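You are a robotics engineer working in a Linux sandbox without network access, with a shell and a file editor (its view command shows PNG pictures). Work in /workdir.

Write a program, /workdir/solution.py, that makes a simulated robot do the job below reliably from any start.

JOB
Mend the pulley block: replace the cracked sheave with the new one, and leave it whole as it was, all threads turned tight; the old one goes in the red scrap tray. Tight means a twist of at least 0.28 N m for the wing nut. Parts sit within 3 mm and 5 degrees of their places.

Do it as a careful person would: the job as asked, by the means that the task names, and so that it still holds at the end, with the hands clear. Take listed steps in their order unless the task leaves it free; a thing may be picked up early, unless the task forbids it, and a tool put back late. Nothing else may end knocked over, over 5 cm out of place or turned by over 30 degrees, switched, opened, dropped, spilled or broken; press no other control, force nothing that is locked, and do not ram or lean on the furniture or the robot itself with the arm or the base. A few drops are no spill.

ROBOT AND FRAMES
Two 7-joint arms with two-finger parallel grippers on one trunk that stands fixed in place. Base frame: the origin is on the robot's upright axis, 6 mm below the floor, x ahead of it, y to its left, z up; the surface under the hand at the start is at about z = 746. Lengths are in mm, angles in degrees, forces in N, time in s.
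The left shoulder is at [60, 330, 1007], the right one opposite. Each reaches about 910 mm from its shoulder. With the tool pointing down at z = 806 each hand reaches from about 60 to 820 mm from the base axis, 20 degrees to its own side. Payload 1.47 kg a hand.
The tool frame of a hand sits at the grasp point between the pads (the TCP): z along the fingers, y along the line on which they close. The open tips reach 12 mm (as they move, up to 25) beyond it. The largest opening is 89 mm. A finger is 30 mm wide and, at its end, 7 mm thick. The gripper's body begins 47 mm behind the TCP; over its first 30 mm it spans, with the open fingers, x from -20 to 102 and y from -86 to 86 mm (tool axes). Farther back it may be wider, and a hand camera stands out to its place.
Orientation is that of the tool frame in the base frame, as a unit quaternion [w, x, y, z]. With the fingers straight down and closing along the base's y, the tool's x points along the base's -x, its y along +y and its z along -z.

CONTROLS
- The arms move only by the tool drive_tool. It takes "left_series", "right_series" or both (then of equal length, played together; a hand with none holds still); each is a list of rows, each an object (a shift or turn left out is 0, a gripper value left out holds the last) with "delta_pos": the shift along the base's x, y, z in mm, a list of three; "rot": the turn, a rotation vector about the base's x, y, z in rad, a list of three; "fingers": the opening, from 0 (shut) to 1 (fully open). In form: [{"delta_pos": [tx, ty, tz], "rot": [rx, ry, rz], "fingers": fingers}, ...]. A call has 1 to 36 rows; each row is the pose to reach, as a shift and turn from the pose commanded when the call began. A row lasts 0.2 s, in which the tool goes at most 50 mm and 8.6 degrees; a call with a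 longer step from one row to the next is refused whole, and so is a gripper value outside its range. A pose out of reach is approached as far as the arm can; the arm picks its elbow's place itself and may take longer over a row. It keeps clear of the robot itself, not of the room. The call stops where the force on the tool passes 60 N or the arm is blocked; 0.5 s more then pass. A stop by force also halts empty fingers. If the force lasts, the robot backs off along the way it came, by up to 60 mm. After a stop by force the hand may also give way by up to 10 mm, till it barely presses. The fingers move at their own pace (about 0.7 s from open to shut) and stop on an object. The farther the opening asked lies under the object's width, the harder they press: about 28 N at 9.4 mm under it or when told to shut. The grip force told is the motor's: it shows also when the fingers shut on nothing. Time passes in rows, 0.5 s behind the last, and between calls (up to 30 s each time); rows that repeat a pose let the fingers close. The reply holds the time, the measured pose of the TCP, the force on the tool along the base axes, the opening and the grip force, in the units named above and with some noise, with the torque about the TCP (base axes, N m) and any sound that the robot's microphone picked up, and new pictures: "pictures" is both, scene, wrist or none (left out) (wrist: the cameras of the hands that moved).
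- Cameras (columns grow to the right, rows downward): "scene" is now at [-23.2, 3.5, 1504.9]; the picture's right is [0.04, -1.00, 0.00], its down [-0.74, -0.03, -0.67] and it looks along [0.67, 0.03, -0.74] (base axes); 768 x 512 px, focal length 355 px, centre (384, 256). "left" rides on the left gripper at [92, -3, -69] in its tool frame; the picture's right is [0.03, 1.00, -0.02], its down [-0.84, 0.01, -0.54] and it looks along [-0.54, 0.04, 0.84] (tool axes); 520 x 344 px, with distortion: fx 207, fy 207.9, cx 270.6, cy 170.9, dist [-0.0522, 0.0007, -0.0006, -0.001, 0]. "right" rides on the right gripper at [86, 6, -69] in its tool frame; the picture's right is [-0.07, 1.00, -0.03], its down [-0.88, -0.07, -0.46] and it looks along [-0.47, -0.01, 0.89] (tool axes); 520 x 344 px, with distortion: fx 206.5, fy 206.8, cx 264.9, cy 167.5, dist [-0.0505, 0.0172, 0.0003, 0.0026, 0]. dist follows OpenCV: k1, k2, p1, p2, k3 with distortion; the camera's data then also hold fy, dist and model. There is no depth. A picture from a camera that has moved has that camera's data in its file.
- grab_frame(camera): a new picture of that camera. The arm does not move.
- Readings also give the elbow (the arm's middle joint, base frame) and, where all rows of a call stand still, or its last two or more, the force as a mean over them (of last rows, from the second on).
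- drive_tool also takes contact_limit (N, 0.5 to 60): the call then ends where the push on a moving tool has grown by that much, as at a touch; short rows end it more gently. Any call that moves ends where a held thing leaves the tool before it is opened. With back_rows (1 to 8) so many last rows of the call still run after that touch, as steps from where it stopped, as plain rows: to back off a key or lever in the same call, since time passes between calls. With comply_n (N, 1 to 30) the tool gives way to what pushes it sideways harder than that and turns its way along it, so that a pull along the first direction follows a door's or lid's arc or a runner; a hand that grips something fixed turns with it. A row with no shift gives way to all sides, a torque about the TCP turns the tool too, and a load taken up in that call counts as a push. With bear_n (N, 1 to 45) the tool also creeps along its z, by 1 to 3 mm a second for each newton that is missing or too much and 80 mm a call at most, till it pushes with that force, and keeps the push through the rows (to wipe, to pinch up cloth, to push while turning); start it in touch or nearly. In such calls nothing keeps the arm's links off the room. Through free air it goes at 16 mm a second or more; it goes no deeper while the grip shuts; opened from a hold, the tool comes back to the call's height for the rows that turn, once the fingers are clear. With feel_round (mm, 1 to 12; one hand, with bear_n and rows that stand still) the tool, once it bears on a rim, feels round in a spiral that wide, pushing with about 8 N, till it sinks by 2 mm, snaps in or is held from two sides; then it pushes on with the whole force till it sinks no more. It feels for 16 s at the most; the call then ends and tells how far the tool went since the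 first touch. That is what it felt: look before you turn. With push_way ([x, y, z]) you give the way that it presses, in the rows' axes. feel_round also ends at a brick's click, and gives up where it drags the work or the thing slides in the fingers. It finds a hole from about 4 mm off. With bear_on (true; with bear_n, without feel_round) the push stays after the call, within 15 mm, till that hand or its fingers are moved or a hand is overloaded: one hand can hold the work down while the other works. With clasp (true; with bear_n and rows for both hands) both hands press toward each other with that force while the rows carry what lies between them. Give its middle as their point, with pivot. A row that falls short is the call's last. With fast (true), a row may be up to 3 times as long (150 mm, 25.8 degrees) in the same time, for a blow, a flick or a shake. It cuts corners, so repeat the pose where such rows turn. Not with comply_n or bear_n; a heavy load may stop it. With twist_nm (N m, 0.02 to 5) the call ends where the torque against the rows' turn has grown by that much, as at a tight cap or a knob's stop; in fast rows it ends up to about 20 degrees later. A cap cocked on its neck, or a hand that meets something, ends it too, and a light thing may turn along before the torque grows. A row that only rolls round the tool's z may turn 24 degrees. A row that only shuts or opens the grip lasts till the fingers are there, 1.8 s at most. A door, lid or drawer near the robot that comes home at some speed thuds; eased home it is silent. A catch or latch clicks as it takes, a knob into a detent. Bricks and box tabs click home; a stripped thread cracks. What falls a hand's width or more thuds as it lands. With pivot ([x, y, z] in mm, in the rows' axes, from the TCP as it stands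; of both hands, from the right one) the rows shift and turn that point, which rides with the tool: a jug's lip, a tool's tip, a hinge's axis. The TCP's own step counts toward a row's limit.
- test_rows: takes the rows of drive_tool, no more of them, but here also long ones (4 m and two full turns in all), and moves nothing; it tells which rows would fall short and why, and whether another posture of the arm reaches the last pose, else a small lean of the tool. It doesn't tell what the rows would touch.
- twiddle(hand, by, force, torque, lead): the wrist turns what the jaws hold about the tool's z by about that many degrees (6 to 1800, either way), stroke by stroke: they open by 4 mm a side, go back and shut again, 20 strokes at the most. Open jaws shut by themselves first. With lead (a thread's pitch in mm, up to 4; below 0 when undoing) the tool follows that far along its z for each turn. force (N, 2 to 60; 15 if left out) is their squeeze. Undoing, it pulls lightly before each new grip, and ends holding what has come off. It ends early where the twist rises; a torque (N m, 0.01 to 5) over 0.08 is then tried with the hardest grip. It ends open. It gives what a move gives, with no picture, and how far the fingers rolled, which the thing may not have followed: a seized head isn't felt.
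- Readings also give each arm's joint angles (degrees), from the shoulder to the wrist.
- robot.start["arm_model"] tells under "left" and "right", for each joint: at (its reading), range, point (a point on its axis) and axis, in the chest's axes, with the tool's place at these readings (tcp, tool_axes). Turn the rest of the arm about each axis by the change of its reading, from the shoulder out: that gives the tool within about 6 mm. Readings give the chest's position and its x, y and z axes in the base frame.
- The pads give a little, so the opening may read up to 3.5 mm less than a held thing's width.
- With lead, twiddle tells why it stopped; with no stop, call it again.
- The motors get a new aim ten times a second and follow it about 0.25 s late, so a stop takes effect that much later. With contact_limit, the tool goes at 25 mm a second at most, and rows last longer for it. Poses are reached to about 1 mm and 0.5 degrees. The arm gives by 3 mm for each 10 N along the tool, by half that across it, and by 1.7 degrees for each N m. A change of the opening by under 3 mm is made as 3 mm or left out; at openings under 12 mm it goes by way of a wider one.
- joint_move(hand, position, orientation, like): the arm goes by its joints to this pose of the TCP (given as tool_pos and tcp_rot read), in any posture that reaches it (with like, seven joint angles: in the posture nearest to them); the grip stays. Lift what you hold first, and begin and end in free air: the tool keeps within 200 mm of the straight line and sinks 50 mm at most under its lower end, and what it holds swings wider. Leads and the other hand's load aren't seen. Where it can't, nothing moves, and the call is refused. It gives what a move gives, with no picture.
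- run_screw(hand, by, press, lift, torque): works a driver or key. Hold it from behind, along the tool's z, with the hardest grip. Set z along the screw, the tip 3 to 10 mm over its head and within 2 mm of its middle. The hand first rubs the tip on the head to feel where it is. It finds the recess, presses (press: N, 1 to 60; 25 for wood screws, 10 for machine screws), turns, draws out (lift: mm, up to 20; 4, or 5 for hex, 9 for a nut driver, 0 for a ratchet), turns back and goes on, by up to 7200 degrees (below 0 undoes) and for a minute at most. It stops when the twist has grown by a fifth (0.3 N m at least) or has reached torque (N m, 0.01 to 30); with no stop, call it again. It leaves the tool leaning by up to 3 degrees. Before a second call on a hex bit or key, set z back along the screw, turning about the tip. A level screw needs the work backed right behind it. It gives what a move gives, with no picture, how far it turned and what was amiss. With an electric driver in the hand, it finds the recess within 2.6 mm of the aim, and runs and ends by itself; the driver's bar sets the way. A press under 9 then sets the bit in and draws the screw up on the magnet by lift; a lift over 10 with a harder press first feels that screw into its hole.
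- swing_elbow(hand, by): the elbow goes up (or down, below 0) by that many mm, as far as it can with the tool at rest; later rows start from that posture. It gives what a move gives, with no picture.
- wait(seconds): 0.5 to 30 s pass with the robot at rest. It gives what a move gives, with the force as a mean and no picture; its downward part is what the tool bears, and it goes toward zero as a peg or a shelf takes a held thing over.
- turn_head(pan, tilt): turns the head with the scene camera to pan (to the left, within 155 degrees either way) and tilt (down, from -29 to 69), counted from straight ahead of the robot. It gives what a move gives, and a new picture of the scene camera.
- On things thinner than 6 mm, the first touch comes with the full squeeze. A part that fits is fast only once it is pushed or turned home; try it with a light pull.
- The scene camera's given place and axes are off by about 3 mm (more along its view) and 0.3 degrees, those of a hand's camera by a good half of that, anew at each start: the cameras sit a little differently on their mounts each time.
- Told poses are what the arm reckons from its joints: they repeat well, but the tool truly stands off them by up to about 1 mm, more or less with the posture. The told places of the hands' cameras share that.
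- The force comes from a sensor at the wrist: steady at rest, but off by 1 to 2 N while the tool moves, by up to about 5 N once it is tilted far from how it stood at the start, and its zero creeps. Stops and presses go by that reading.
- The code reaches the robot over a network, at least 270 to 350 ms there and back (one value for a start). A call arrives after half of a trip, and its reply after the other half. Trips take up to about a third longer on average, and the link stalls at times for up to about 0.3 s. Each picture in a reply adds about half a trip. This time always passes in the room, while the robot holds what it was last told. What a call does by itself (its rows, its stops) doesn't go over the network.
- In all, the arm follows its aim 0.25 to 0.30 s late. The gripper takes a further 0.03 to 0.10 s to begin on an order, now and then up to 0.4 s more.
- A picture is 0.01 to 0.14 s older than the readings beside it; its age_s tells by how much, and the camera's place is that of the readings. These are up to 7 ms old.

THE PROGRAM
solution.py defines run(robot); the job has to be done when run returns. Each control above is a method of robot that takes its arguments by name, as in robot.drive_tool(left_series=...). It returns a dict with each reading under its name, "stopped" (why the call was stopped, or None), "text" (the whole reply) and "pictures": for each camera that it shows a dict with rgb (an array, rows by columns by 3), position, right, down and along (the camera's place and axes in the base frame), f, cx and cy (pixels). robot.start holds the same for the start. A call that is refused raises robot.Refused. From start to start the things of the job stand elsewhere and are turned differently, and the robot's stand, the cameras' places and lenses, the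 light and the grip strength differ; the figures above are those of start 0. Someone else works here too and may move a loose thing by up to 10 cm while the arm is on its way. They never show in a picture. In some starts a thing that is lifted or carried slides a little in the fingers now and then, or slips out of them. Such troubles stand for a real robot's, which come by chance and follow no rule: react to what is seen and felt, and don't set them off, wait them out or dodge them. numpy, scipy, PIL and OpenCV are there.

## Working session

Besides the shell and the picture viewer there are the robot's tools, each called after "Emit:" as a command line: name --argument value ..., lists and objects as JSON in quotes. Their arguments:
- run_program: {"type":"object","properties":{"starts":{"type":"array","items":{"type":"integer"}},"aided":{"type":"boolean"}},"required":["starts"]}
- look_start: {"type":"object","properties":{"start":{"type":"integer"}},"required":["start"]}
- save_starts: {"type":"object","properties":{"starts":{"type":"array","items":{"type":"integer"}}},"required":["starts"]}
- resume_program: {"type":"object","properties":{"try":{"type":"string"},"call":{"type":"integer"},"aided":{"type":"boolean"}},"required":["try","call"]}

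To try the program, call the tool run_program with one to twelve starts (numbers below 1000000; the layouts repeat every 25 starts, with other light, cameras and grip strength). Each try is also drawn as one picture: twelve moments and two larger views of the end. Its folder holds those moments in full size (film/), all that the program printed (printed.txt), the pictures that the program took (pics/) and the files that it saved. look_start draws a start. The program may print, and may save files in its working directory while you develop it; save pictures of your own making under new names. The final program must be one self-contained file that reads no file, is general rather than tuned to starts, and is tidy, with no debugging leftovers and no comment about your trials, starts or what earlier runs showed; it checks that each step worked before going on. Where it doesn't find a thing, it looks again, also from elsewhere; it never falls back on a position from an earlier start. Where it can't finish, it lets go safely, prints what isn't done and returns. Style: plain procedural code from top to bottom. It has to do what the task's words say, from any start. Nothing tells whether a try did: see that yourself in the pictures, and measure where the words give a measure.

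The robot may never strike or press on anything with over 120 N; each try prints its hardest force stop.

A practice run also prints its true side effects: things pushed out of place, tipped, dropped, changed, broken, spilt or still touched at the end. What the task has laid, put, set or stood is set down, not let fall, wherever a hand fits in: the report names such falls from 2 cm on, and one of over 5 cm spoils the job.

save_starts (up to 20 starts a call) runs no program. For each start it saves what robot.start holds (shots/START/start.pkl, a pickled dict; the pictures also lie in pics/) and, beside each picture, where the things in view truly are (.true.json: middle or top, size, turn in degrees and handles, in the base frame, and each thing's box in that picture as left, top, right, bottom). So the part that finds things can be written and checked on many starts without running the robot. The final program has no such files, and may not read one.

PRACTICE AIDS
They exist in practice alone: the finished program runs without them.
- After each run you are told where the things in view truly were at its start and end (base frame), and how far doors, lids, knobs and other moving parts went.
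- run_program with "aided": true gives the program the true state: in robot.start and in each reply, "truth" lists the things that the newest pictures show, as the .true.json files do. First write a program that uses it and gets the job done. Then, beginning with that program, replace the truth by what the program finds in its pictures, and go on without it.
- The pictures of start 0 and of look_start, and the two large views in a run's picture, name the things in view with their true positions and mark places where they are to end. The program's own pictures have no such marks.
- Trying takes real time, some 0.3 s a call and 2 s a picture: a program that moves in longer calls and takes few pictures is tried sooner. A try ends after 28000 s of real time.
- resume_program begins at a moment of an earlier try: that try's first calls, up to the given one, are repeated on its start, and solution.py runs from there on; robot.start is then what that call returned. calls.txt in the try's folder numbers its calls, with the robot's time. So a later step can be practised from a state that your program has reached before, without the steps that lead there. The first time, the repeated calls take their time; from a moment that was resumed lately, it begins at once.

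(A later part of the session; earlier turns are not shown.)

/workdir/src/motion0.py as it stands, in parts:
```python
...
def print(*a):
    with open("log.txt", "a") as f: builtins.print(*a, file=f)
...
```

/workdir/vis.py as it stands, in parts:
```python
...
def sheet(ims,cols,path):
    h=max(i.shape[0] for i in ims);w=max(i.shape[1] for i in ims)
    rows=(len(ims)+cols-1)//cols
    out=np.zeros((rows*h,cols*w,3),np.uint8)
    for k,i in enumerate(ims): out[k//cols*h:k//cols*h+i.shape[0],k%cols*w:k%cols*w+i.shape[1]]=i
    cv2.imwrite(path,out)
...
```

```bash
cd /workdir && sed -n 80,130p src/aided0.py; ls runs/010_start12; cat runs/010_start12/log.txt | head -150 | cut -c1-220
```

```text
def both_home(robot):
    n = max(len(line(aim[h], home_pose(h), 89)) for h in SIDE)
    readings.update(robot.drive_tool(**{h + '_series': as_rows(h, [(aim[h] + (home_pose(h) - aim[h]) * i / n, 89) for i in range(1, n + 1)]) for h in SIDE}))
    for h in SIDE: aim[h] = home_pose(h); log(h, readings); print(readings[h + '_joint angles'])
G = {'n': 0}
def tip(gap): return 12 + math.sqrt(55 ** 2 - (35.465 - (88.8 - gap) / 2) ** 2) - 42.04
KIND = {'wing nut': (4, 14.5, 12), 'top cheek': (58, 3, 7), 'middle cheek': (58, 2.5, 14), 'sheave': (50, 2.5, 8), 'new sheave': (50, 2.5, 8), 'cracked sheave': (50, 2.5, 8)}
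def see(robot, h, name, near, tag):
    G['n'] += 1
    T = snap(robot, h, f"{G['n']:02d}_{name.split()[0]}_{tag}")
    T = [t for t in T if t['name'] == name]
    if not T:
        print('NOT SEEN', name, tag); return None
    t = min(T, key=lambda t: np.linalg.norm(np.array(t['centre']) - near[:3]))
    c = np.array(t['centre']) - KIND[name][2] * UP
    print(G['n'], tag, name, c, t['yaw'], 'tilt', t['tilt'], 'in hand', np.round(measured_axes(h).T @ (c - readings[h + '_tool_pos']), 1))
    return c, t['yaw']
def lower(robot, h, pose, limit=5):
    return go(robot, h, raised(pose, -4), step=3, contact_limit=limit)
def fold(y, mid): return y + 180 * round((mid - y) / 180)
def take(robot, h, name, c, yaw, lean=None):
    w, tz, _ = KIND[name]
    dz = tz + tip(w)
    g = 53 if w < 10 else w + 18
    p = make_pose(c + dz * UP, yaw)
    hov = max(p[2] + 45, G['table'] + (125 if np.linalg.norm(c[:2] - G['c'][:2]) < 50 else 0))
    if lean is not None: p[4:] = lean; p[2] += 15 * math.sin(math.radians(np.linalg.norm(lean)))
    go(robot, h, raised(aim[h], max(0, G['table'] + 135 - aim[h][2])), leaned(h, raised(p, G['table'] + 135 - p[2])), raised(p, hov - p[2]), gap=89)
    for k in range(3):
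        s = see(robot, h, name, c, 'hover')
        if s is None: break
        moved = np.linalg.norm(s[0] - c) > 2.5
        if not moved: break
        print('MOVED', name, c, s)
        c = s[0]; p[:2] = c[:2]
        if 'sheave' not in name: p[3] = fold(s[1], yaw)
        go(robot, h, raised(p, hov - p[2]))
    go(robot, h, raised(p, 25), gap=g)
    go(robot, h, p, step=5, contact_limit=6)
    see(robot, h, name, c, 'around')
    go(robot, h, aim[h], gap=0)
    see(robot, h, name, c, 'gripped')
    if abs(readings[h + '_finger_gap'] - w) > 4: raise RuntimeError('bad grip ' + name)
    return dz
def lift(robot, h, name, dz):
    go(robot, h, raised(aim[h], dz), step=10)
    s = see(robot, h, name, aim[h], 'lifted')
    if readings[h + '_finger_gap'] < 2: raise RuntimeError('lost ' + name)
def park(robot, h, name, xy, z=0, dyaw=0, lean=False):
    w, tz, _ = KIND[name]
    p = aim[h].copy(); p[:2] = xy; p[3] += dyaw
01_wing_onstud.pkl
02_wing_lifted.pkl
03_wing_carried.pkl
04_wing_parked.pkl
05_wing_onstud.pkl
06_wing_lifted.pkl
07_wing_carried.pkl
08_wing_parked.pkl
09_top_hover.pkl
10_top_around.pkl
11_top_gripped.pkl
12_top_lifted.pkl
13_top_carried.pkl
14_top_parked.pkl
15_sheave_hover.pkl
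16_sheave_around.pkl
17_sheave_gripped.pkl
18_sheave_lifted.pkl
19_sheave_carried.pkl
20_sheave_parked.pkl
21_middle_hover.pkl
22_middle_around.pkl
23_middle_gripped.pkl
24_middle_lifted.pkl
25_middle_carried.pkl
26_middle_parked.pkl
27_cracked_hover.pkl
28_cracked_around.pkl
29_cracked_gripped.pkl
30_cracked_lifted.pkl
31_cracked_carried.pkl
32_cracked_parked.pkl
33_cracked_hover.pkl
34_cracked_around.pkl
35_cracked_gripped.pkl
36_cracked_lifted.pkl
37_cracked_carried.pkl
38_cracked_parked.pkl
39_new_hover.pkl
40_new_around.pkl
41_new_gripped.pkl
42_new_lifted.pkl
43_new_carried.pkl
44_new_parked.pkl
45_new_hover.pkl
46_new_around.pkl
47_new_gripped.pkl
48_new_lifted.pkl
49_new_over.pkl
50_new_down.pkl
51_new_seated.pkl
52_middle_hover.pkl
53_middle_around.pkl
54_middle_gripped.pkl
55_middle_lifted.pkl
56_middle_over.pkl
57_middle_down.pkl
58_middle_seated.pkl
59_sheave_hover.pkl
60_sheave_around.pkl
61_sheave_gripped.pkl
62_sheave_lifted.pkl
63_sheave_over.pkl
64_sheave_down.pkl
65_sheave_seated.pkl
66_top_hover.pkl
67_top_around.pkl
68_top_gripped.pkl
69_top_lifted.pkl
70_top_over.pkl
71_top_down.pkl
72_top_seated.pkl
73_wing_hover.pkl
74_wing_around.pkl
75_wing_gripped.pkl
76_wing_lifted.pkl
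77_wing_over.pkl
78_wing_down.pkl
79_wing_tight.pkl
80_wing_hover.pkl
81_wing_around.pkl
82_wing_gripped.pkl
83_wing_lifted.pkl
84_wing_over.pkl
85_wing_down.pkl
86_wing_tight.pkl
calls.txt
film
film.png
log.txt
pics
printed.txt
scene.pkl
scene2.pkl
solution.py
  l t3.1 [340.2 480.4 999.8 90.1 -0.3 -0.0] e[0.2 0.4 -0.2] g88.7/0 F[0.0 0.2 0.1] T[-0.02 -0.01 0.00]
[26.3, -44.9, -42.0, 138.4, -28.3, 79.5, -90.4]
  r t3.1 [340.0 -480.4 1000.1 -90.0 0.3 0.3] e[0.0 -0.4 0.1] g88.7/0 F[0.0 0.0 0.3] T[0.00 -0.01 0.00]
[20.6, -41.3, -38.3, 138.6, -24.5, 77.5, -94.3]
  r t11.4 [684.5 -31.5 873.2 -266.0 0.1 -0.1] e[-0.5 -0.5 -0.8] g52.7/0 F[0.3 0.0 -0.4] T[0.00 0.04 0.01]
1 onstud wing nut [685. -31. 835.] -86.0 tilt 0 in hand [-0.4 -0.5 38.2]
  r t15.1 [684.7 -31.5 874.8 -85.9 0.1 0.1] e[-0.3 -0.5 0.2] g7.9/1 F[-1.0 0.7 -0.1] T[0.02 0.04 -0.02]
  r t21.2 [685.6 -31.8 875.4 -86.0 -0.1 0.1] e[0.6 -0.8 0.1] g8.5/1 F[-0.9 -0.3 0.6] T[0.07 0.03 0.00]
  r t26.8 [685.3 -31.1 876.0 -85.9 -0.2 -0.0] e[0.3 -0.1 0.1] g8.8/1 F[-1.2 -0.3 0.6] T[0.01 0.01 -0.01]
  r t32.5 [685.2 -31.4 875.9 -85.8 -0.1 0.1] e[0.2 -0.4 -0.6] g7.6/0 F[-1.4 -0.2 0.4] T[0.08 0.00 -0.01]
  r t38.7 [685.2 -31.7 877.0 -85.9 0.2 0.0] e[0.2 -0.7 -0.1] g8.5/0 F[-0.9 0.2 0.6] T[0.02 0.09 -0.02]
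  r t44.3 [685.0 -31.4 877.7 -86.0 0.2 -0.1] e[0.0 -0.4 -0.0] g8.8/0 F[-1.0 0.6 0.4] T[0.06 0.02 -0.01]
  r t50.0 [684.9 -31.4 877.9 -85.7 -0.1 -0.1] e[-0.1 -0.4 -0.5] g8.5/0 F[-0.6 -0.2 0.2] T[0.08 -0.01 0.00]
  r t55.8 [685.1 -31.3 879.1 -86.1 -0.1 0.1] e[0.1 -0.3 0.1] g8.5/0 F[-0.1 -0.3 0.2] T[0.05 -0.02 0.01]
  r t61.6 [684.8 -30.8 879.4 -85.5 -0.2 -0.0] e[-0.2 0.2 -0.2] g7.6/0 F[-0.6 0.3 0.6] T[0.03 0.02 -0.02]
  r t67.3 [684.7 -31.6 880.4 -85.9 0.2 -0.1] e[-0.3 -0.6 0.1] g8.5/1 F[-1.4 -1.0 0.9] T[0.02 0.04 -0.01]
  r t73.2 [684.4 -30.1 880.7 -85.7 0.1 -0.1] e[-0.6 0.9 -1.7] g4.0/26 F[0.9 2.3 -1.2] T[0.05 -0.10 -0.01]
  r t74.4 [684.6 -30.1 880.6 -85.5 0.0 0.0] e[-0.4 0.9 -3.8] g4.0/25 F[0.7 2.5 -3.2] T[0.08 -0.08 0.00]
  r t80.5 [684.3 -29.9 883.1 -85.7 0.3 0.0] e[-0.7 1.1 0.1] g4.0/26 F[-1.2 2.3 -0.7] T[0.15 0.07 0.00]
  r t82.6 [684.4 -30.4 884.2 -86.1 0.1 0.1] e[-0.6 0.6 -0.8] g4.0/26 F[-0.8 0.9 0.8] T[0.08 0.04 0.00]
OFF after 12
  r t83.7 [684.8 -30.9 891.2 -86.1 0.0 0.0] e[-0.2 0.1 -1.8] g4.0/26 F[-0.1 -0.5 -0.6] T[0.08 -0.02 0.01]
2 lifted wing nut [686. -33. 854.] -86.0 tilt 0 in hand [-2.2  1.1 37.2]
  r t87.3 [489.7 -299.9 799.4 -86.1 0.0 0.0] e[-0.3 0.1 -0.6] g4.0/26 F[-0.1 -0.5 -0.2] T[0.08 -0.03 0.01]
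3 carried wing nut [ 490. -302.  761.] -86.0 tilt 0 in hand [-2.1  0.2 38.4]
  r t90.2 [490.2 -299.7 787.2 -86.1 0.0 0.0] e[0.0 0.0 0.0] g4.0/26 F[-0.2 -0.3 0.0] T[0.03 -0.03 0.01] stopped in row 6 (right hand): the force on the tool changed by as much as was asked; the commanded pose now lies on
  r t91.6 [490.2 -299.7 787.3 -86.1 0.0 0.0] e[0.0 0.0 0.1] g18.0/0 F[-0.2 -0.4 0.1] T[0.05 -0.02 0.01]
  r t92.7 [490.0 -300.1 832.3 -86.1 0.0 0.0] e[-0.2 -0.4 0.1] g18.0/0 F[-0.1 -0.5 -0.1] T[0.06 -0.02 0.00]
4 parked wing nut [ 491. -302.  749.] -86.0 tilt 0 in hand [-2.   0.9 83.3]
  r t96.4 [340.4 -480.3 1000.7 -89.6 0.2 0.3] e[0.4 -0.3 0.7] g18.0/0 F[-0.2 -0.5 -0.2] T[0.07 -0.02 0.01]
  l t101.2 [677.1 83.7 874.3 93.8 -0.1 -0.1] e[0.1 0.7 0.3] g52.7/0 F[0.1 0.1 -0.2] T[-0.02 0.01 0.00]
5 onstud wing nut [677.  82. 835.] -86.0 tilt 0 in hand [ 1.6  0.3 39.3]
  l t105.6 [676.9 81.8 874.1 273.9 0.2 -0.1] e[-0.1 -1.2 -0.5] g7.6/0 F[0.3 0.4 0.0] T[-0.07 0.02 -0.01]
  l t112.0 [676.6 82.0 875.2 274.0 0.1 0.1] e[-0.4 -1.0 -0.0] g7.6/1 F[0.6 -0.7 -0.2] T[-0.08 -0.03 -0.02]
  l t117.7 [676.7 82.5 875.5 274.1 0.2 -0.1] e[-0.3 -0.5 -0.4] g7.6/1 F[-0.2 1.0 0.3] T[-0.03 0.03 -0.03]
  l t123.4 [677.0 82.7 876.3 274.1 0.2 -0.1] e[0.0 -0.3 -0.2] g8.5/0 F[-0.5 0.7 -0.2] T[-0.03 0.00 -0.03]
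  l t129.0 [676.8 82.7 876.8 274.1 0.2 -0.1] e[-0.2 -0.3 -0.3] g8.5/0 F[-0.5 0.7 -0.1] T[-0.04 -0.04 -0.02]
  l t134.7 [676.7 82.8 877.5 274.3 0.1 -0.1] e[-0.3 -0.2 -0.2] g8.5/1 F[-0.2 0.3 -0.4] T[-0.01 -0.01 -0.02]
  l t140.6 [676.6 83.1 878.0 274.0 0.2 -0.2] e[-0.4 0.1 -0.4] g8.8/0 F[0.2 0.7 0.1] T[-0.04 0.03 -0.02]
  l t146.2 [676.6 83.1 878.9 274.1 0.0 -0.2] e[-0.4 0.1 -0.1] g7.6/0 F[-0.4 0.8 -0.6] T[-0.05 -0.01 -0.02]
  l t152.3 [676.8 82.9 879.3 273.9 0.0 0.0] e[-0.2 -0.1 -0.3] g7.6/1 F[-0.3 0.9 0.0] T[-0.03 -0.02 -0.02]
  l t158.0 [676.8 82.8 879.8 274.1 0.2 -0.2] e[-0.2 -0.2 -0.5] g8.8/0 F[-0.1 0.7 0.2] T[-0.03 -0.01 -0.01]
  l t163.9 [676.9 83.0 880.2 274.1 0.4 -0.1] e[-0.1 0.0 -2.2] g4.0/26 F[-0.1 0.5 -1.9] T[-0.06 -0.03 0.00]
  l t165.1 [676.6 82.7 881.1 274.0 0.6 0.0] e[-0.4 -0.3 -3.3] g4.0/26 F[-0.1 -0.5 -5.5] T[0.10 0.01 0.01]
  l t171.2 [676.8 83.5 881.1 274.2 0.1 -0.1] e[-0.2 0.5 -1.9] g4.0/26 F[0.0 0.8 -2.0] T[-0.06 -0.02 0.02]
  l t177.3 [676.7 83.1 883.0 274.0 0.2 -0.1] e[-0.3 0.1 -0.6] g4.0/26 F[0.1 0.6 -0.4] T[-0.03 0.00 0.00]
  l t178.6 [676.5 83.2 885.0 273.9 0.2 -0.1] e[-0.5 0.2 -0.6] g4.0/26 F[-0.1 0.4 -0.5] T[-0.06 -0.02 0.00]
OFF after 13
  l t179.6 [676.6 83.3 893.4 273.9 0.2 -0.1] e[-0.4 0.3 -0.2] g4.0/26 F[0.0 0.6 -0.6] T[-0.08 0.00 0.00]
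6 lifted wing nut [677.  83. 855.] 94.0 tilt 0 in hand [-0.5  0.3 38.4]
  l t183.2 [489.8 300.4 799.5 273.9 0.2 -0.1] e[-0.2 0.4 -0.5] g4.0/26 F[0.0 0.4 -0.1] T[-0.07 0.00 0.01]
7 carried wing nut [489. 300. 761.] 94.0 tilt 0 in hand [-0.5 -0.9 38.5]
  l t185.9 [490.5 300.5 788.0 273.9 0.2 -0.1] e[0.0 0.0 0.0] g4.0/26 F[0.0 0.3 0.2] T[-0.05 0.02 0.00] stopped in row 6 (left hand): the force on the tool changed by as much as was asked; the commanded pose now lies on t
  l t187.2 [490.5 300.5 787.9 273.9 0.2 -0.1] e[0.0 0.0 -0.1] g18.0/0 F[0.1 0.3 -0.1] T[-0.04 0.01 0.01]
  l t188.2 [489.7 299.6 832.5 273.9 0.2 -0.2] e[-0.8 -0.9 -0.5] g18.0/0 F[0.1 0.2 -0.2] T[-0.02 0.01 0.01]
8 parked wing nut [490. 300. 749.] 94.0 tilt 0 in hand [ 0.2  0.1 83.5]
  l t194.8 [680.5 26.0 889.5 94.2 0.2 0.0] e[-0.5 0.0 -0.7] g88.7/0 F[-0.1 0.7 -0.1] T[-0.09 -0.02 0.01]
9 hover top cheek [681.  27. 821.] -86.0 tilt 0 in hand [-0.8 -0.6 68.5]
  l t196.8 [680.4 25.7 870.2 94.3 0.2 0.0] e[-0.6 -0.3 0.0] g75.6/0 F[-0.1 0.5 0.0] T[-0.07 -0.01 0.01]
  l t198.8 [680.4 25.2 845.2 94.3 0.2 0.0] e[-0.6 -0.8 0.0] g75.6/0 F[0.2 0.2 0.3] T[-0.03 0.04 0.01]
10 around top cheek [681.  27. 821.] -86.0 tilt 0 in hand [-1.7 -0.7 24.2]
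  l t201.1 [680.2 25.9 845.3 94.3 0.2 0.0] e[-0.8 -0.1 0.1] g58.0/28 F[0.2 0.2 0.1] T[-0.01 0.07 0.01]
11 gripped top cheek [680.  27. 821.] -86.0 tilt 0 in hand [-1.   0.1 24.3]
  l t203.2 [680.4 25.3 877.0 94.3 0.2 0.0] e[-0.6 -0.7 -0.2] g58.0/28 F[0.1 0.5 -0.6] T[-0.09 0.01 0.00]
12 lifted top cheek [680.  27. 853.] -86.0 tilt 0 in hand [-1.7  0.3 24. ]
  l t206.3 [489.1 159.4 785.2 94.3 0.1 -0.1] e[-0.9 -0.6 0.0] g58.0/28 F[0.1 0.5 -0.5] T[-0.09 0.02 0.00]
13 carried top cheek [489. 161. 760.] -86.0 tilt 0 in hand [-1.6  0.  25.2]
  l t209.0 [490.4 158.9 773.4 94.3 0.2 0.0] e[0.0 0.0 0.0] g58.0/29 F[0.4 0.5 0.2] T[-0.12 0.04 0.01] stopped in row 6 (left hand): the force on the tool changed by as much as was asked; the commanded pose now lies on th
  l t210.2 [489.3 160.0 773.4 94.3 0.2 0.0] e[-1.1 1.1 0.0] g72.0/0 F[0.1 0.4 0.1] T[-0.07 0.01 0.00]
  l t211.3 [488.8 160.0 817.8 94.2 -0.1 -0.1] e[-1.6 1.1 -0.6] g72.0/0 F[0.1 0.5 0.1] T[-0.07 0.02 0.00]
14 parked top cheek [489. 160. 749.] -86.0 tilt 0 in hand [-0.1 -0.1 68.8]
  l t214.6 [680.0 26.4 874.3 93.7 -0.2 -0.0] e[-1.0 0.4 0.3] g88.7/0 F[0.0 0.5 0.0] T[-0.07 -0.01 0.00]
15 hover sheave [681.  27. 803.] -86.0 tilt 0 in hand [-0.7 -1.  71.3]
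  l t216.6 [679.6 27.1 852.9 93.8 -0.2 -0.0] e[-1.4 1.1 -0.2] g68.0/0 F[-0.1 0.6 0.3] T[-0.09 -0.02 0.00]
  l t218.5 [679.8 26.4 827.8 93.8 -0.2 -0.0] e[-1.2 0.4 -0.3] g68.0/0 F[0.2 0.3 0.1] T[-0.04 0.03 0.01]
16 around sheave [681.  27. 803.] -86.0 tilt 0 in hand [-0.6 -1.2 24.8]
  l t220.8 [680.3 26.3 828.6 93.8 -0.2 -0.1] e[-0.7 0.3 0.5] g50.0/28 F[0.1 0.4 0.2] T[-0.06 0.02 0.01]
17 gripped sheave [680.  27. 803.] -86.0 tilt 0 in hand [-0.8  0.3 25.6]
  l t223.1 [680.2 26.9 878.7 93.8 -0.2 -0.1] e[-0.8 0.9 0.6] g50.0/28 F[-0.2 0.4 0.0] T[-0.06 -0.04 0.00]
18 lifted sheave [680.  27. 853.] -86.0 tilt 0 in hand [-0.2  0.2 25.7]
  l t226.1 [489.3 0.8 785.9 93.8 -0.2 -0.1] e[-0.7 0.8 -0.2] g50.0/28 F[-0.2 0.4 0.0] T[-0.06 -0.04 0.00]
19 carried sheave [488.   1. 760.] -86.0 tilt 0 in hand [-0.4  1.3 25.9]
  l t228.7 [489.0 0.7 774.6 93.8 -0.2 -0.1] e[0.0 0.0 0.0] g50.0/27 F[0.1 0.5 0.5] T[-0.06 -0.03 0.01] stopped in row 6 (left hand): the force on the tool changed by as much as was asked; the commanded pose now lies on t
  l t230.0 [489.0 0.7 774.5 93.8 -0.2 -0.1] e[0.0 0.0 -0.1] g63.5/0 F[0.1 0.4 0.2] T[-0.06 0.01 0.01]
  l t231.1 [489.4 1.6 818.9 93.8 -0.2 -0.1] e[0.4 0.9 -0.7] g63.5/0 F[0.2 0.8 0.1] T[-0.11 0.04 0.00]
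20 parked sheave [489.   1. 749.] -86.0 tilt 0 in hand [ 0.3  0.5 69.9]
  l t234.1 [681.2 26.1 874.2 94.0 0.2 -0.1] e[0.2 0.1 0.2] g88.4/0 F[0.4 0.3 0.0] T[-0.04 0.05 0.00]
21 hover middle cheek [681.  27. 793.] -86.0 tilt 0 in hand [-0.6  0.3 81.2]
  l t236.2 [680.8 26.0 841.6 93.9 0.2 -0.1] e[-0.2 0.0 -0.1] g75.6/0 F[0.1 0.5 0.1] T[-0.08 0.01 0.00]
  l t238.1 [680.9 25.9 817.1 93.9 0.2 -0.1] e[-0.1 -0.1 0.4] g75.6/0 F[0.0 0.4 0.1] T[-0.05 0.00 0.00]
22 around middle cheek [681.  27. 793.] -86.0 tilt 0 in hand [-1.  -0.1 24.1]
  l t240.6 [680.8 26.1 816.8 94.0 0.2 0.0] e[-0.2 0.1 0.1] g58.0/28 F[0.3 0.4 0.1] T[-0.04 0.03 0.00]
23 gripped middle cheek [681.  27. 793.] -86.0 tilt 0 in hand [-0.8 -0.3 23.8]
  l t243.1 [681.2 26.3 876.5 93.9 0.2 0.0] e[0.2 0.3 -0.2] g58.0/28 F[0.2 0.5 -1.1] T[-0.07 0.03 0.00]
24 lifted middle cheek [681.  27. 853.] -86.0 tilt 0 in hand [-0.6  0.2 23.5]
  l t246.8 [364.7 0.4 783.9 93.9 0.2 -0.1] e[-0.3 0.4 -0.8] g58.0/28 F[0.0 0.3 -0.8] T[-0.04 0.00 0.01]
25 carried middle cheek [365.   1. 761.] -86.0 tilt 0 in hand [-0.5 -0.3 22.9]
  l t249.5 [365.6 -0.3 772.7 94.0 0.0 0.0] e[0.0 0.0 0.0] g58.0/28 F[-0.1 0.5 0.3] T[-0.12 0.03 -0.01] stopped in row 6 (left hand): the force on the tool changed by as much as was asked; the commanded pose now lies on t
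  l t250.8 [364.5 -0.3 773.0 93.9 0.0 0.0] e[-1.1 0.0 0.3] g72.4/0 F[0.1 0.3 -0.1] T[-0.04 0.01 0.00]
  l t251.8 [365.2 0.1 817.7 93.9 0.0 -0.2] e[-0.4 0.4 0.0] g72.4/0 F[0.0 0.1 0.2] T[-0.02 0.00 0.00]
26 parked middle cheek [365.   0. 749.] -86.0 tilt 0 in hand [ 0.1  0.4 68.7]
  l t255.5 [679.9 26.7 874.3 93.9 0.2 0.0] e[-1.1 0.7 0.3] g88.7/0 F[0.1 0.0 0.2] T[-0.01 0.00 0.01]
27 hover cracked sheave [681.  27. 775.] -86.0 tilt 0 in hand [ 0.1 -1.1 99.3]
  l t257.2 [680.3 26.4 825.4 93.9 0.2 0.0] e[-0.7 0.4 0.3] g68.0/0 F[0.2 0.8 0.2] T[-0.12 0.02 0.00]
  l t259.1 [680.5 26.6 799.7 93.9 0.2 0.0] e[-0.5 0.6 -0.4] g68.0/0 F[0.1 0.4 0.2] T[-0.06 0.01 0.01]
28 around cracked sheave [681.  27. 775.] -86.0 tilt 0 in hand [-0.3 -0.5 24.7]
  l t261.6 [680.6 26.5 800.2 93.9 0.2 0.0] e[-0.4 0.5 0.1] g50.0/28 F[0.0 0.4 0.3] T[-0.07 0.00 0.01]
29 gripped cracked sheave [680.  27. 775.] -86.0 tilt 0 in hand [-0.5  0.6 25.2]
  l t264.6 [680.4 26.6 878.2 93.9 0.2 0.0] e[-0.6 0.6 0.1] g50.0/28 F[0.3 0.4 -0.4] T[-0.06 0.03 0.01]
30 lifted cracked sheave [680.  27. 853.] -86.0 tilt 0 in hand [-0.4  0.4 25.2]
  l t267.7 [489.4 -159.8 787.4 94.0 0.0 -0.2] e[-0.6 0.2 1.3] g50.0/28 F[-0.1 0.4 0.0] T[-0.05 -0.01 0.00]
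31 carried cracked sheave [ 489. -159.  761.] -86.0 tilt 0 in hand [-0.8  0.4 26.4]
  l t270.5 [489.8 -159.8 774.3 93.9 0.2 0.0] e[0.0 0.0 0.0] g50.0/28 F[0.2 0.4 0.5] T[-0.03 -0.02 0.00] stopped in row 6 (left hand): the force on the tool changed by as much as was asked; the commanded pose now lies on 
  l t271.8 [489.7 -159.8 774.2 94.0 0.2 0.0] e[-0.1 0.0 -0.1] g63.5/0 F[0.0 0.3 0.2] T[-0.04 -0.01 0.01]
  l t272.8 [489.6 -159.7 819.1 93.9 0.1 -0.1] e[-0.2 0.1 -0.2] g63.5/0 F[0.1 0.5 0.0] T[-0.06 0.01 0.00]
32 parked cracked sheave [ 490. -160.  749.] -86.0 tilt 0 in hand [ 0.4 -0.3 70.1]
  l t278.4 [340.2 479.3 1000.0 89.9 -0.1 0.2] e[0.2 -0.7 0.0] g63.5/0 F[0.1 0.4 0.1] T[-0.05 0.01 0.00]
  l t284.7 [490.2 -159.9 819.0 175.7 -1.6 -19.9] e[0.2 0.1 -0.1] g88.4/0 F[0.3 0.3 0.1] T[-0.03 0.02 -0.01]
33 hover cracked sheave [ 490. -160.  749.] -86.0 tilt 0 in hand [-24.1   0.   65.7]
  l t286.2 [490.2 -159.4 804.0 175.8 -1.5 -19.9] e[0.2 0.6 -0.2] g67.7/0 F[0.1 -0.1 -0.2] T[0.03 -0.02 0.02]
  l t288.1 [490.2 -159.4 779.2 175.8 -1.5 -19.9] e[0.2 0.6 0.0] g67.7/0 F[0.0 0.1 0.0] T[0.00 -0.01 0.00]
34 around cracked sheave [ 490. -160.  749.] -86.0 tilt 0 in hand [-10.4   0.6  28.3]
  l t290.4 [490.2 -159.2 779.5 175.8 -1.5 -19.9] e[0.2 0.8 0.3] g51.7/28 F[-0.1 0.1 0.2] T[0.01 -0.01 0.01]
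35 gripped cracked sheave [ 490. -159.  749.] -86.0 tilt 0 in hand [-10.6  -0.2  28.6]
  l t294.1 [489.5 -159.5 899.6 175.7 -1.6 -19.9] e[-0.5 0.5 0.4] g51.7/28 F[0.3 0.2 -0.2] T[-0.01 0.03 -0.01]
36 lifted cracked sheave [ 489. -159.  870.] -86.0 tilt 0 in hand [-10.6  -0.5  27.6]
  l t298.2 [520.1 330.0 829.0 175.6 -1.6 -20.0] e[0.1 0.0 -0.2] g51.7/28 F[0.5 -0.1 -0.3] T[0.02 0.07 0.00]
  l t301.2 [857.9 265.4 794.3 175.2 -1.6 -19.9] e[-0.1 0.4 -0.4] g51.7/27 F[0.4 0.4 -0.6] T[-0.04 0.03 -0.01]
37 carried cracked sheave [857. 266. 763.] -87.0 tilt 0 in hand [-11.6  -0.5  29.1]
  l t304.2 [858.5 265.1 784.6 175.2 -1.8 -19.9] e[0.0 0.0 0.0] g51.7/28 F[0.3 0.1 0.9] T[-0.03 0.08 -0.01] stopped in row 6 (left hand): the force on the tool changed by as much as was asked; the commanded pose now lies 
  l t305.5 [858.5 265.1 784.5 175.2 -1.8 -19.9] e[0.0 0.0 -0.1] g63.5/0 F[0.5 0.1 0.3] T[0.00 0.07 0.00]
  l t306.6 [857.3 263.9 826.1 175.2 -1.8 -19.5] e[-1.2 -1.2 -3.5] g63.5/0 F[0.1 -0.5 -1.7] T[0.07 -0.05 0.03]
38 parked cracked sheave [857. 265. 753.] -87.0 tilt 0 in hand [-24.9  -1.3  68.7]
  l t309.7 [519.5 330.0 898.3 175.6 -1.4 -20.1] e[-0.5 0.0 -0.9] g63.5/0 F[0.2 0.0 -0.6] T[0.01 -0.01 0.01]
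  l t313.4 [339.0 480.1 999.8 90.3 -0.1 -0.2] e[-1.0 0.1 -0.2] g63.5/0 F[0.2 0.5 -0.1] T[-0.08 0.02 0.01]
  r t318.6 [640.9 -318.9 820.3 -178.3 0.5 -0.1] e[-0.1 -0.9 1.2] g88.7/0 F[0.3 -0.5 0.2] T[0.08 0.05 0.00]
39 hover new sheave [ 641. -318.  749.] 176.0 tilt 0 in hand [-0.  -0.3 71.3]
  r t320.3 [640.9 -318.7 800.9 -178.3 0.5 -0.1] e[-0.1 -0.7 1.8] g67.7/0 F[0.3 -0.3 0.2] T[0.04 0.05 0.00]
  r t322.1 [641.3 -318.4 774.9 -178.3 0.5 0.0] e[0.3 -0.4 0.8] g67.7/0 F[0.4 -0.3 0.4] T[0.05 0.06 0.00]
40 around new sheave [ 641. -318.  749.] 176.0 tilt 0 in hand [-0.3 -0.2 25.9]
  r t324.6 [641.4 -318.5 775.2 -178.3 0.5 -0.1] e[0.4 -0.5 1.1] g51.1/28 F[0.2 -0.5 0.2] T[0.09 0.04 0.00]
41 gripped new sheave [ 641. -320.  749.] 176.0 tilt 0 in hand [-0.5  1.7 26.2]
  r t329.1 [640.9 -318.5 895.1 -178.3 0.5 -0.1] e[-0.1 -0.5 1.0] g51.1/28 F[0.1 -0.3 0.0] T[0.06 0.01 0.00]
42 lifted new sheave [ 641. -320.  869.] 176.0 tilt 0 in hand [-0.   1.7 26.1]
  r t332.1 [489.7 -159.8 786.8 -178.3 0.5 -0.1] e[-0.3 0.2 0.7] g51.1/27 F[0.2 -0.2 0.5] T[0.04 0.03 0.00]
43 carried new sheave [ 490. -161.  761.] 176.0 tilt 0 in hand [ 0.2  1.4 25.8]
  r t334.6 [489.6 -160.3 775.1 -178.3 0.5 -0.1] e[0.0 0.0 0.0] g51.1/28 F[0.3 -0.3 0.8] T[0.07 0.03 0.00] stopped in row 6 (right hand): the force on the tool changed by as much as was asked; the commanded pose now lies 
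  r t335.9 [489.5 -160.3 775.1 -178.3 0.5 -0.1] e[-0.1 0.0 0.0] g64.1/0 F[0.2 -0.2 0.5] T[0.05 0.03 0.01]
  r t337.1 [489.5 -160.9 820.7 -178.4 0.5 -0.2] e[-0.1 -0.6 0.6] g64.4/0 F[0.1 -0.2 0.2] T[0.05 0.02 0.00]
44 parked new sheave [ 490. -161.  749.] 176.0 tilt 0 in hand [ 0.2  0.7 71.7]
```

```bash
cd /workdir && cat > /tmp/s.py <<'E'
import sys; sys.path.insert(0,'/workdir')
from vis import *
import glob,os
fs=sorted(glob.glob('runs/010_start12/[0-9]*.pkl'))
ims=[]
for f in fs:
    d=pickle.load(open(f,'rb')); im=np.ascontiguousarray(d['pic']['rgb'][...,::-1])
    cv2.putText(im,os.path.basename(f)[:-4],(5,20),0,0.6,(255,255,255),2)
    ims.append(im)
for k in range(0,len(ims),12): sheet(ims[k:k+12],3,f'mine/r10_{k//12}.png')
print(len(ims))
E
python3 /tmp/s.py
```

```text
86
```

View /workdir/mine/r10_0.png

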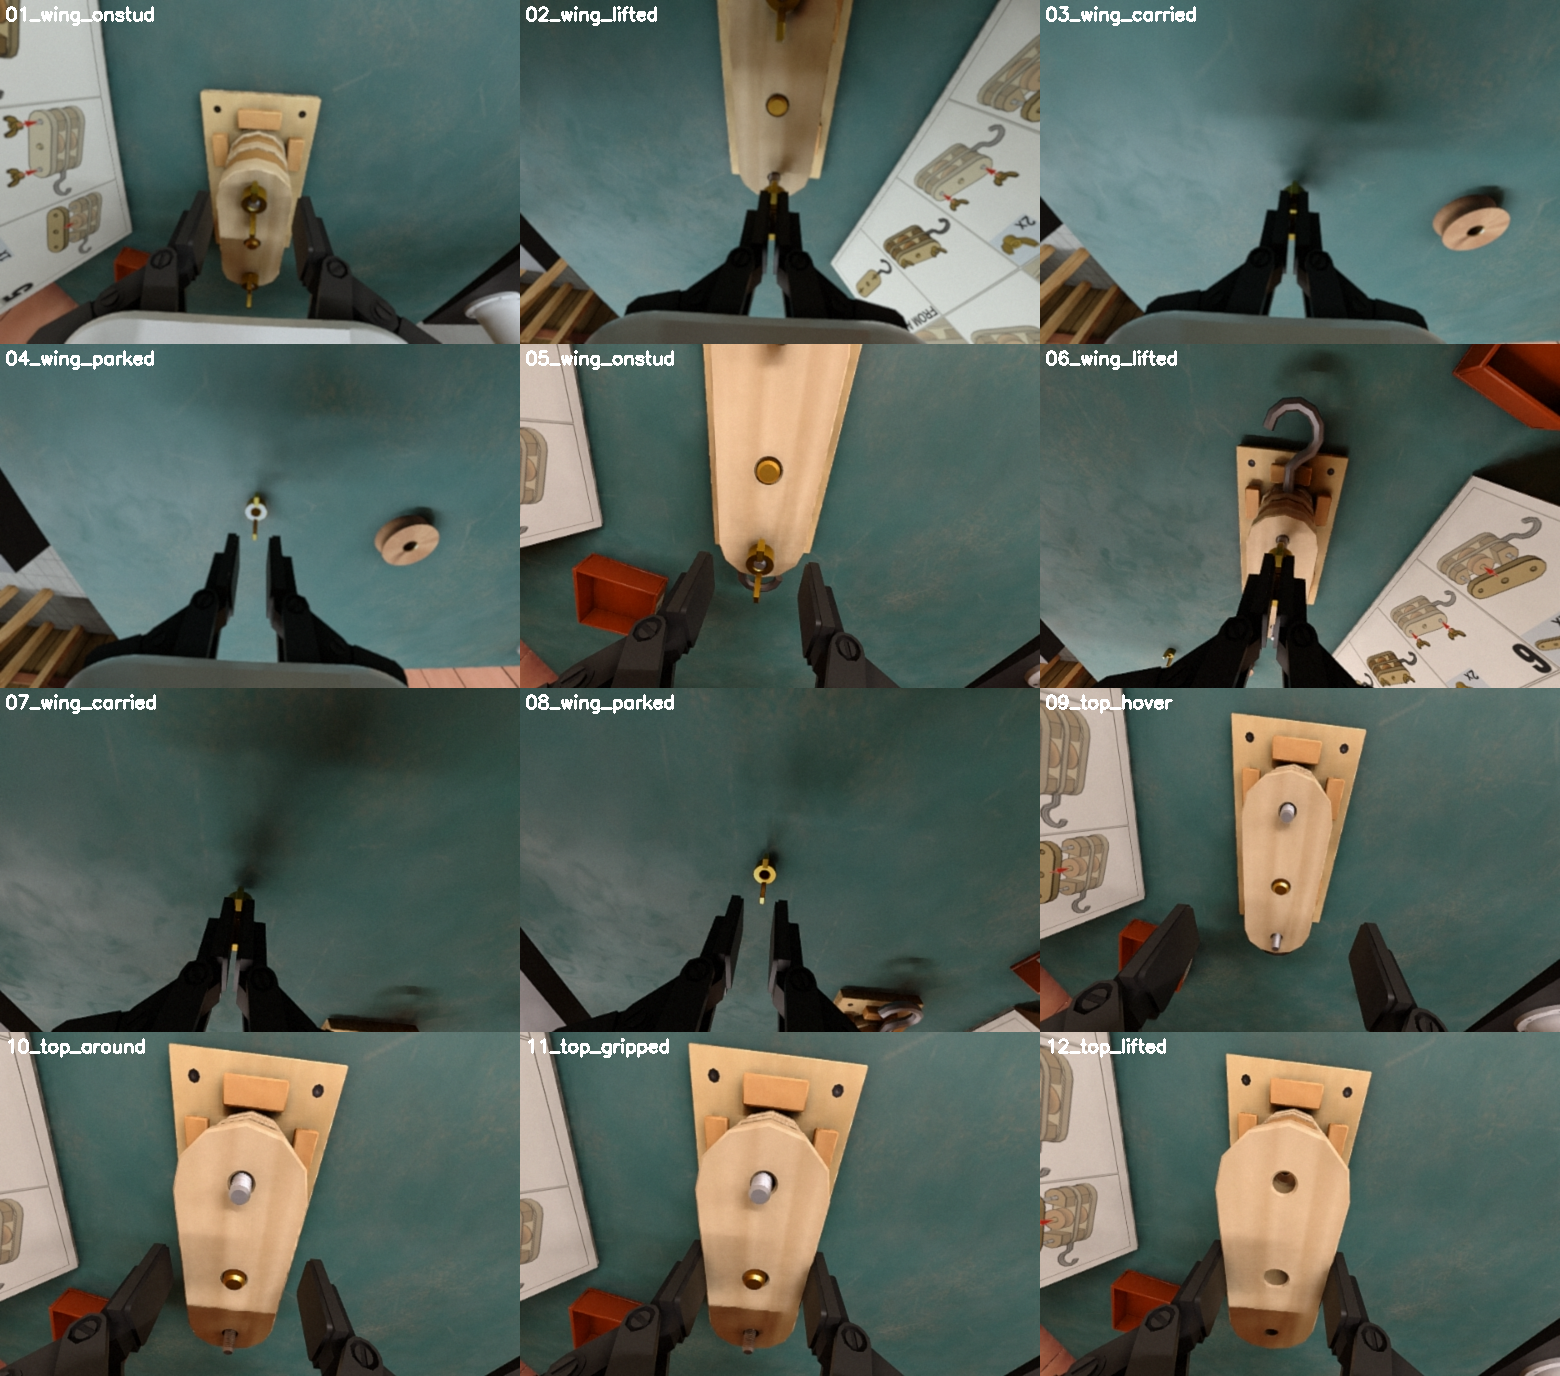

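View /workdir/mine/r10_1.png

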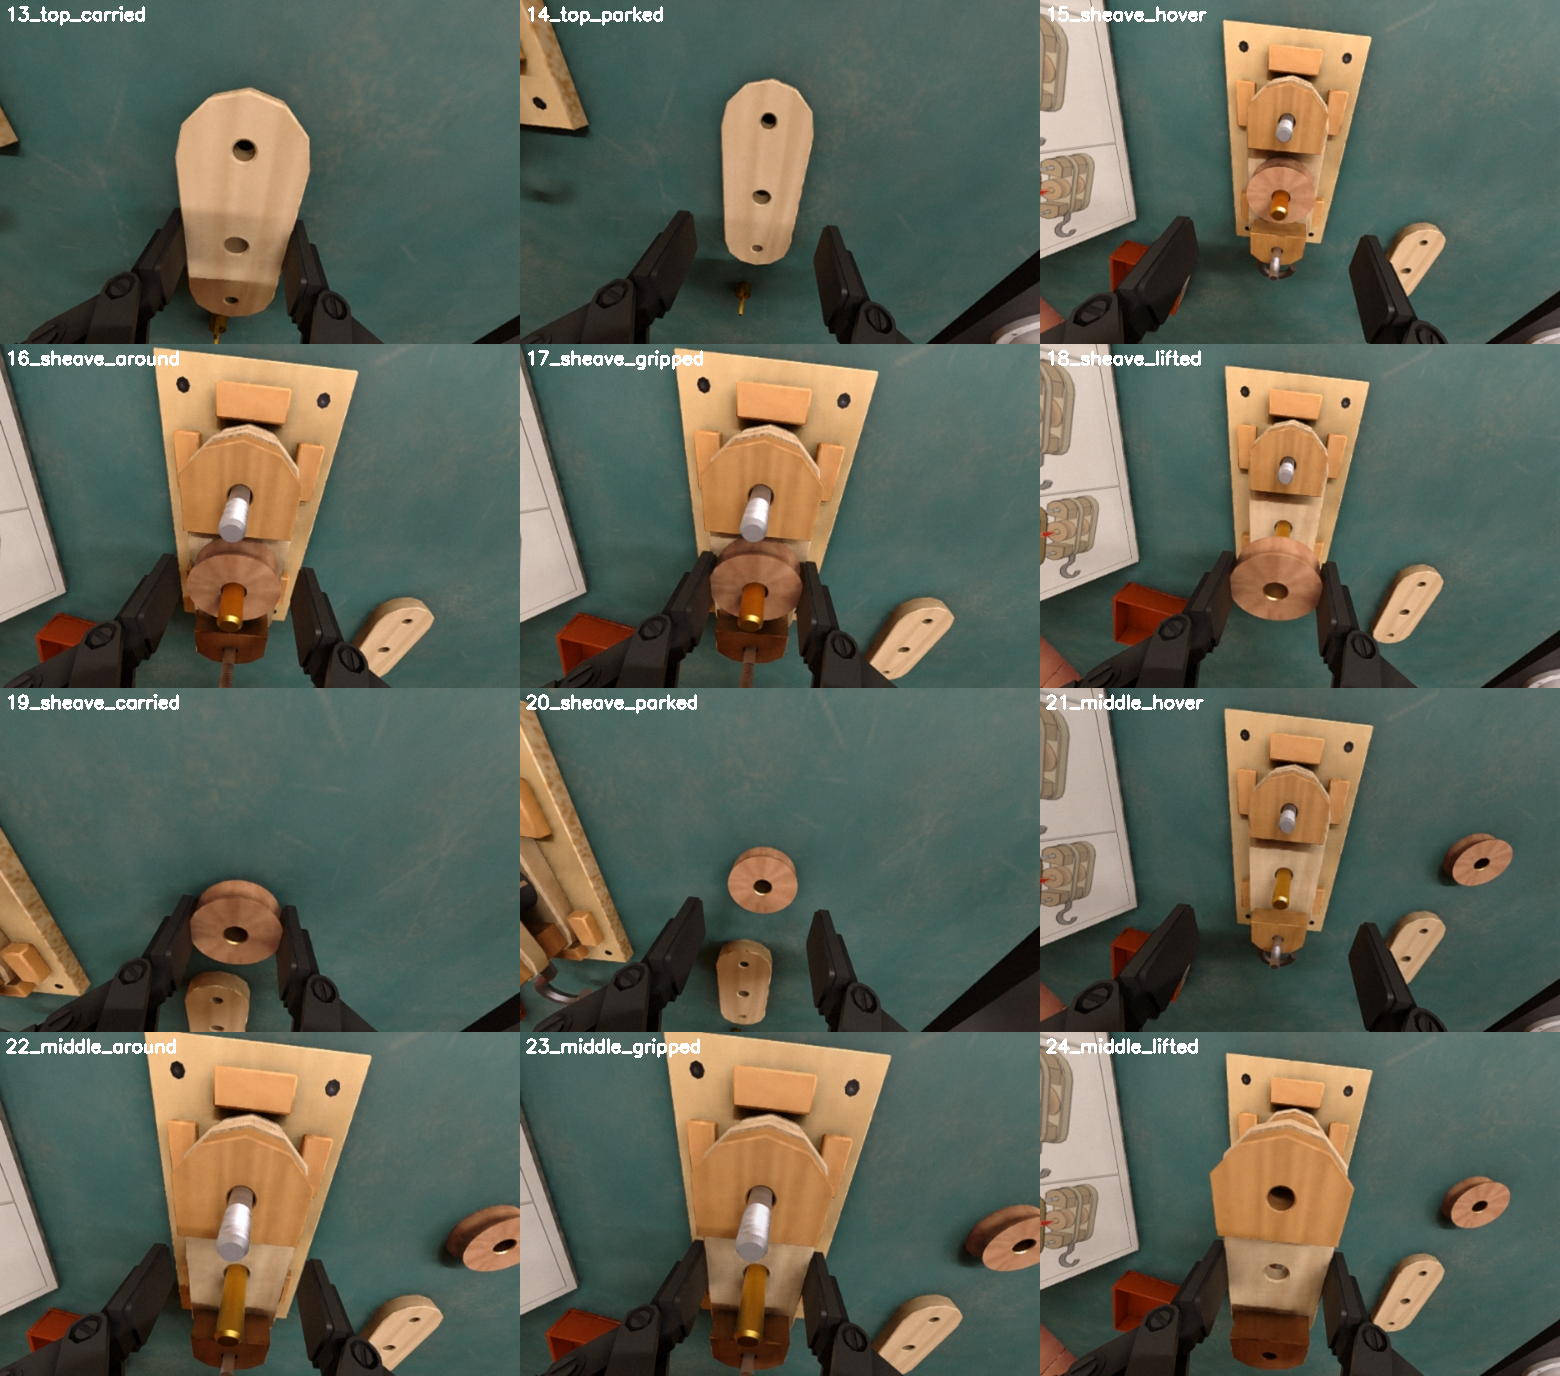

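View /workdir/mine/r10_2.png

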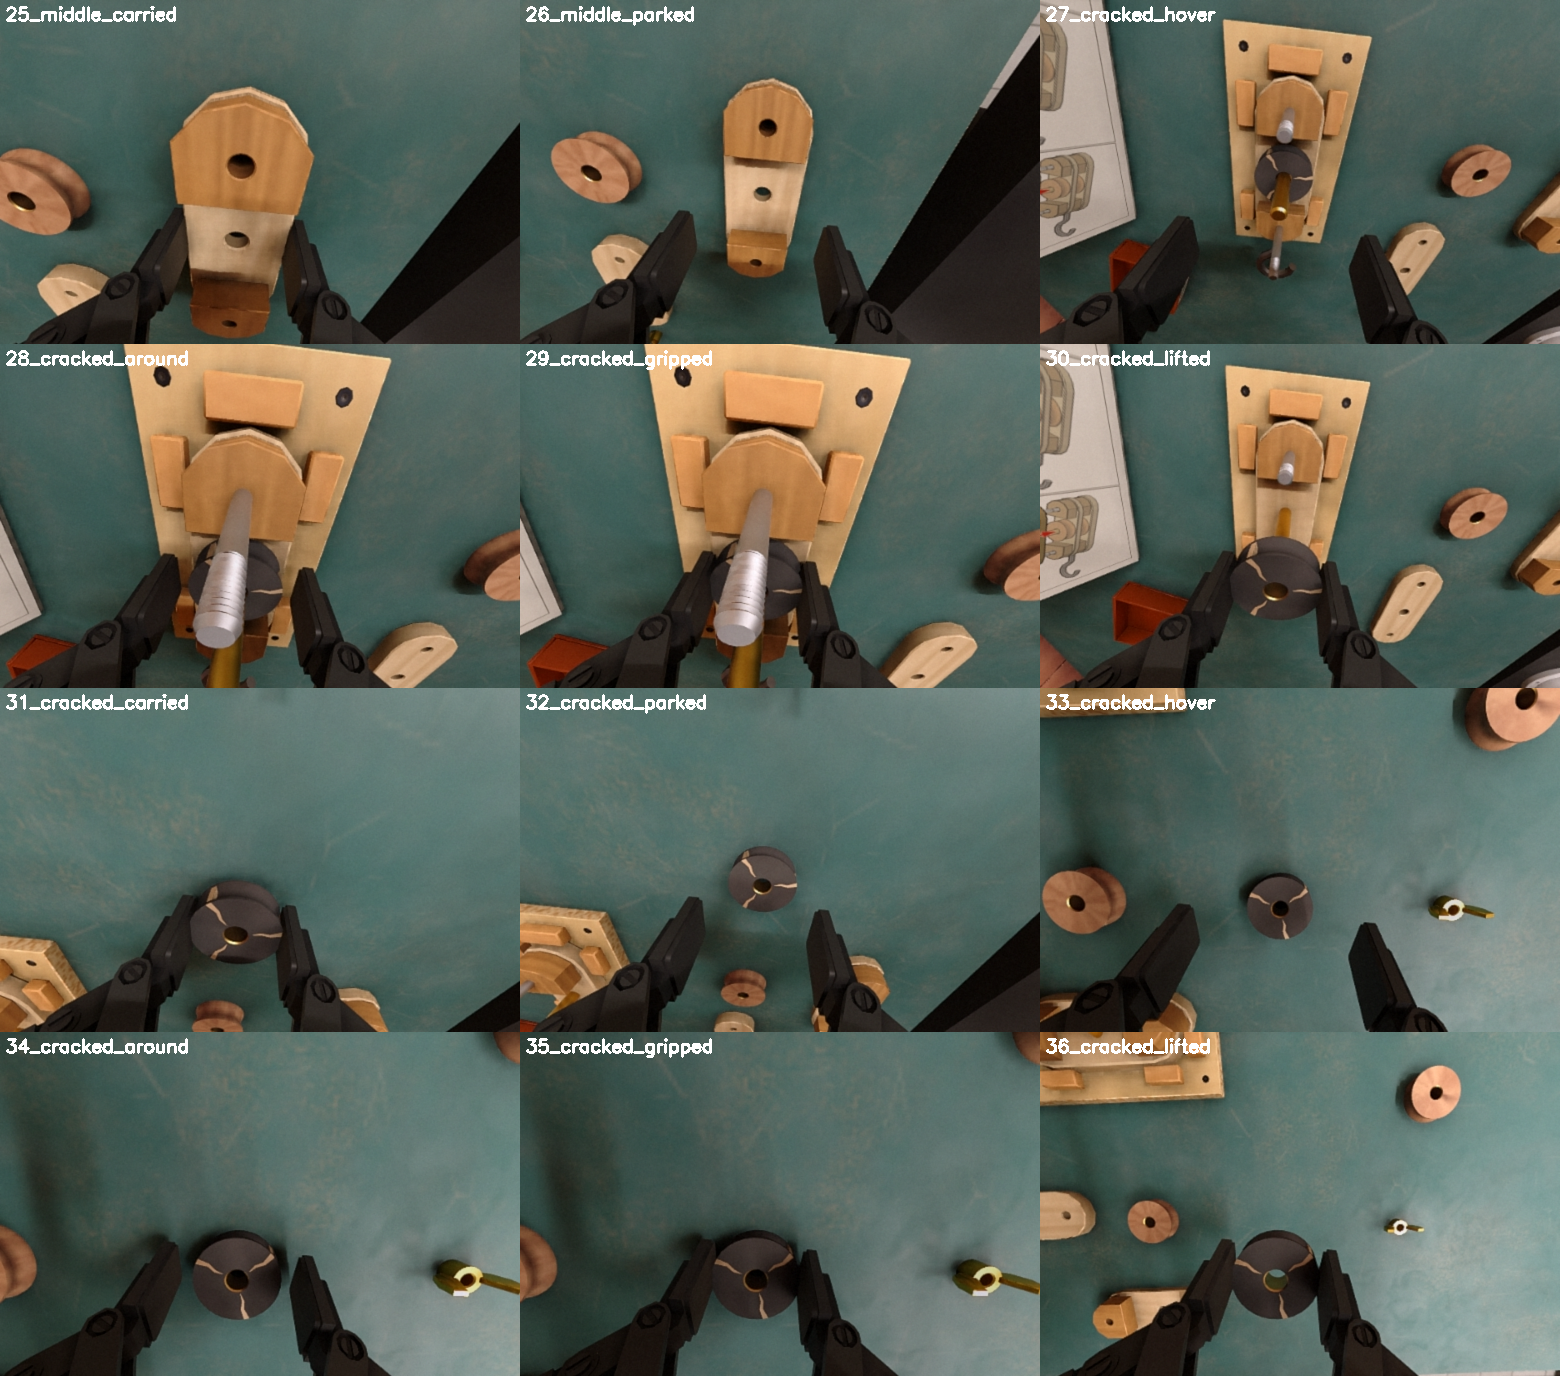

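```bash
cd /workdir && cat > /tmp/s.py <<'E'
import sys; sys.path.insert(0,'/workdir')
from vis import *
import glob,os
fs=sorted(glob.glob('runs/010_start12/[0-9]*.pkl'))
ims=[]
for f in [fs[i-1] for i in (37,38,39,49,73,74,75,77,78)]:
    d=pickle.load(open(f,'rb')); im=np.ascontiguousarray(d['pic']['rgb'][...,::-1])
    cv2.putText(im,os.path.basename(f)[:-4],(5,20),0,0.6,(255,255,255),2)
    ims.append(im)
sheet(ims,3,'mine/r10_x.png')
ims=[]
for s in (1,3,6,8,12,16,22,24):
    d=pickle.load(open(f'runs/009_start{s}/scene.pkl','rb')); ims.append(np.ascontiguousarray(d['pic']['rgb'][60:440,:,::-1]))
sheet(ims,2,'mine/scenes.png')
E
python3 /tmp/s.py
```

```text
(no output)
```

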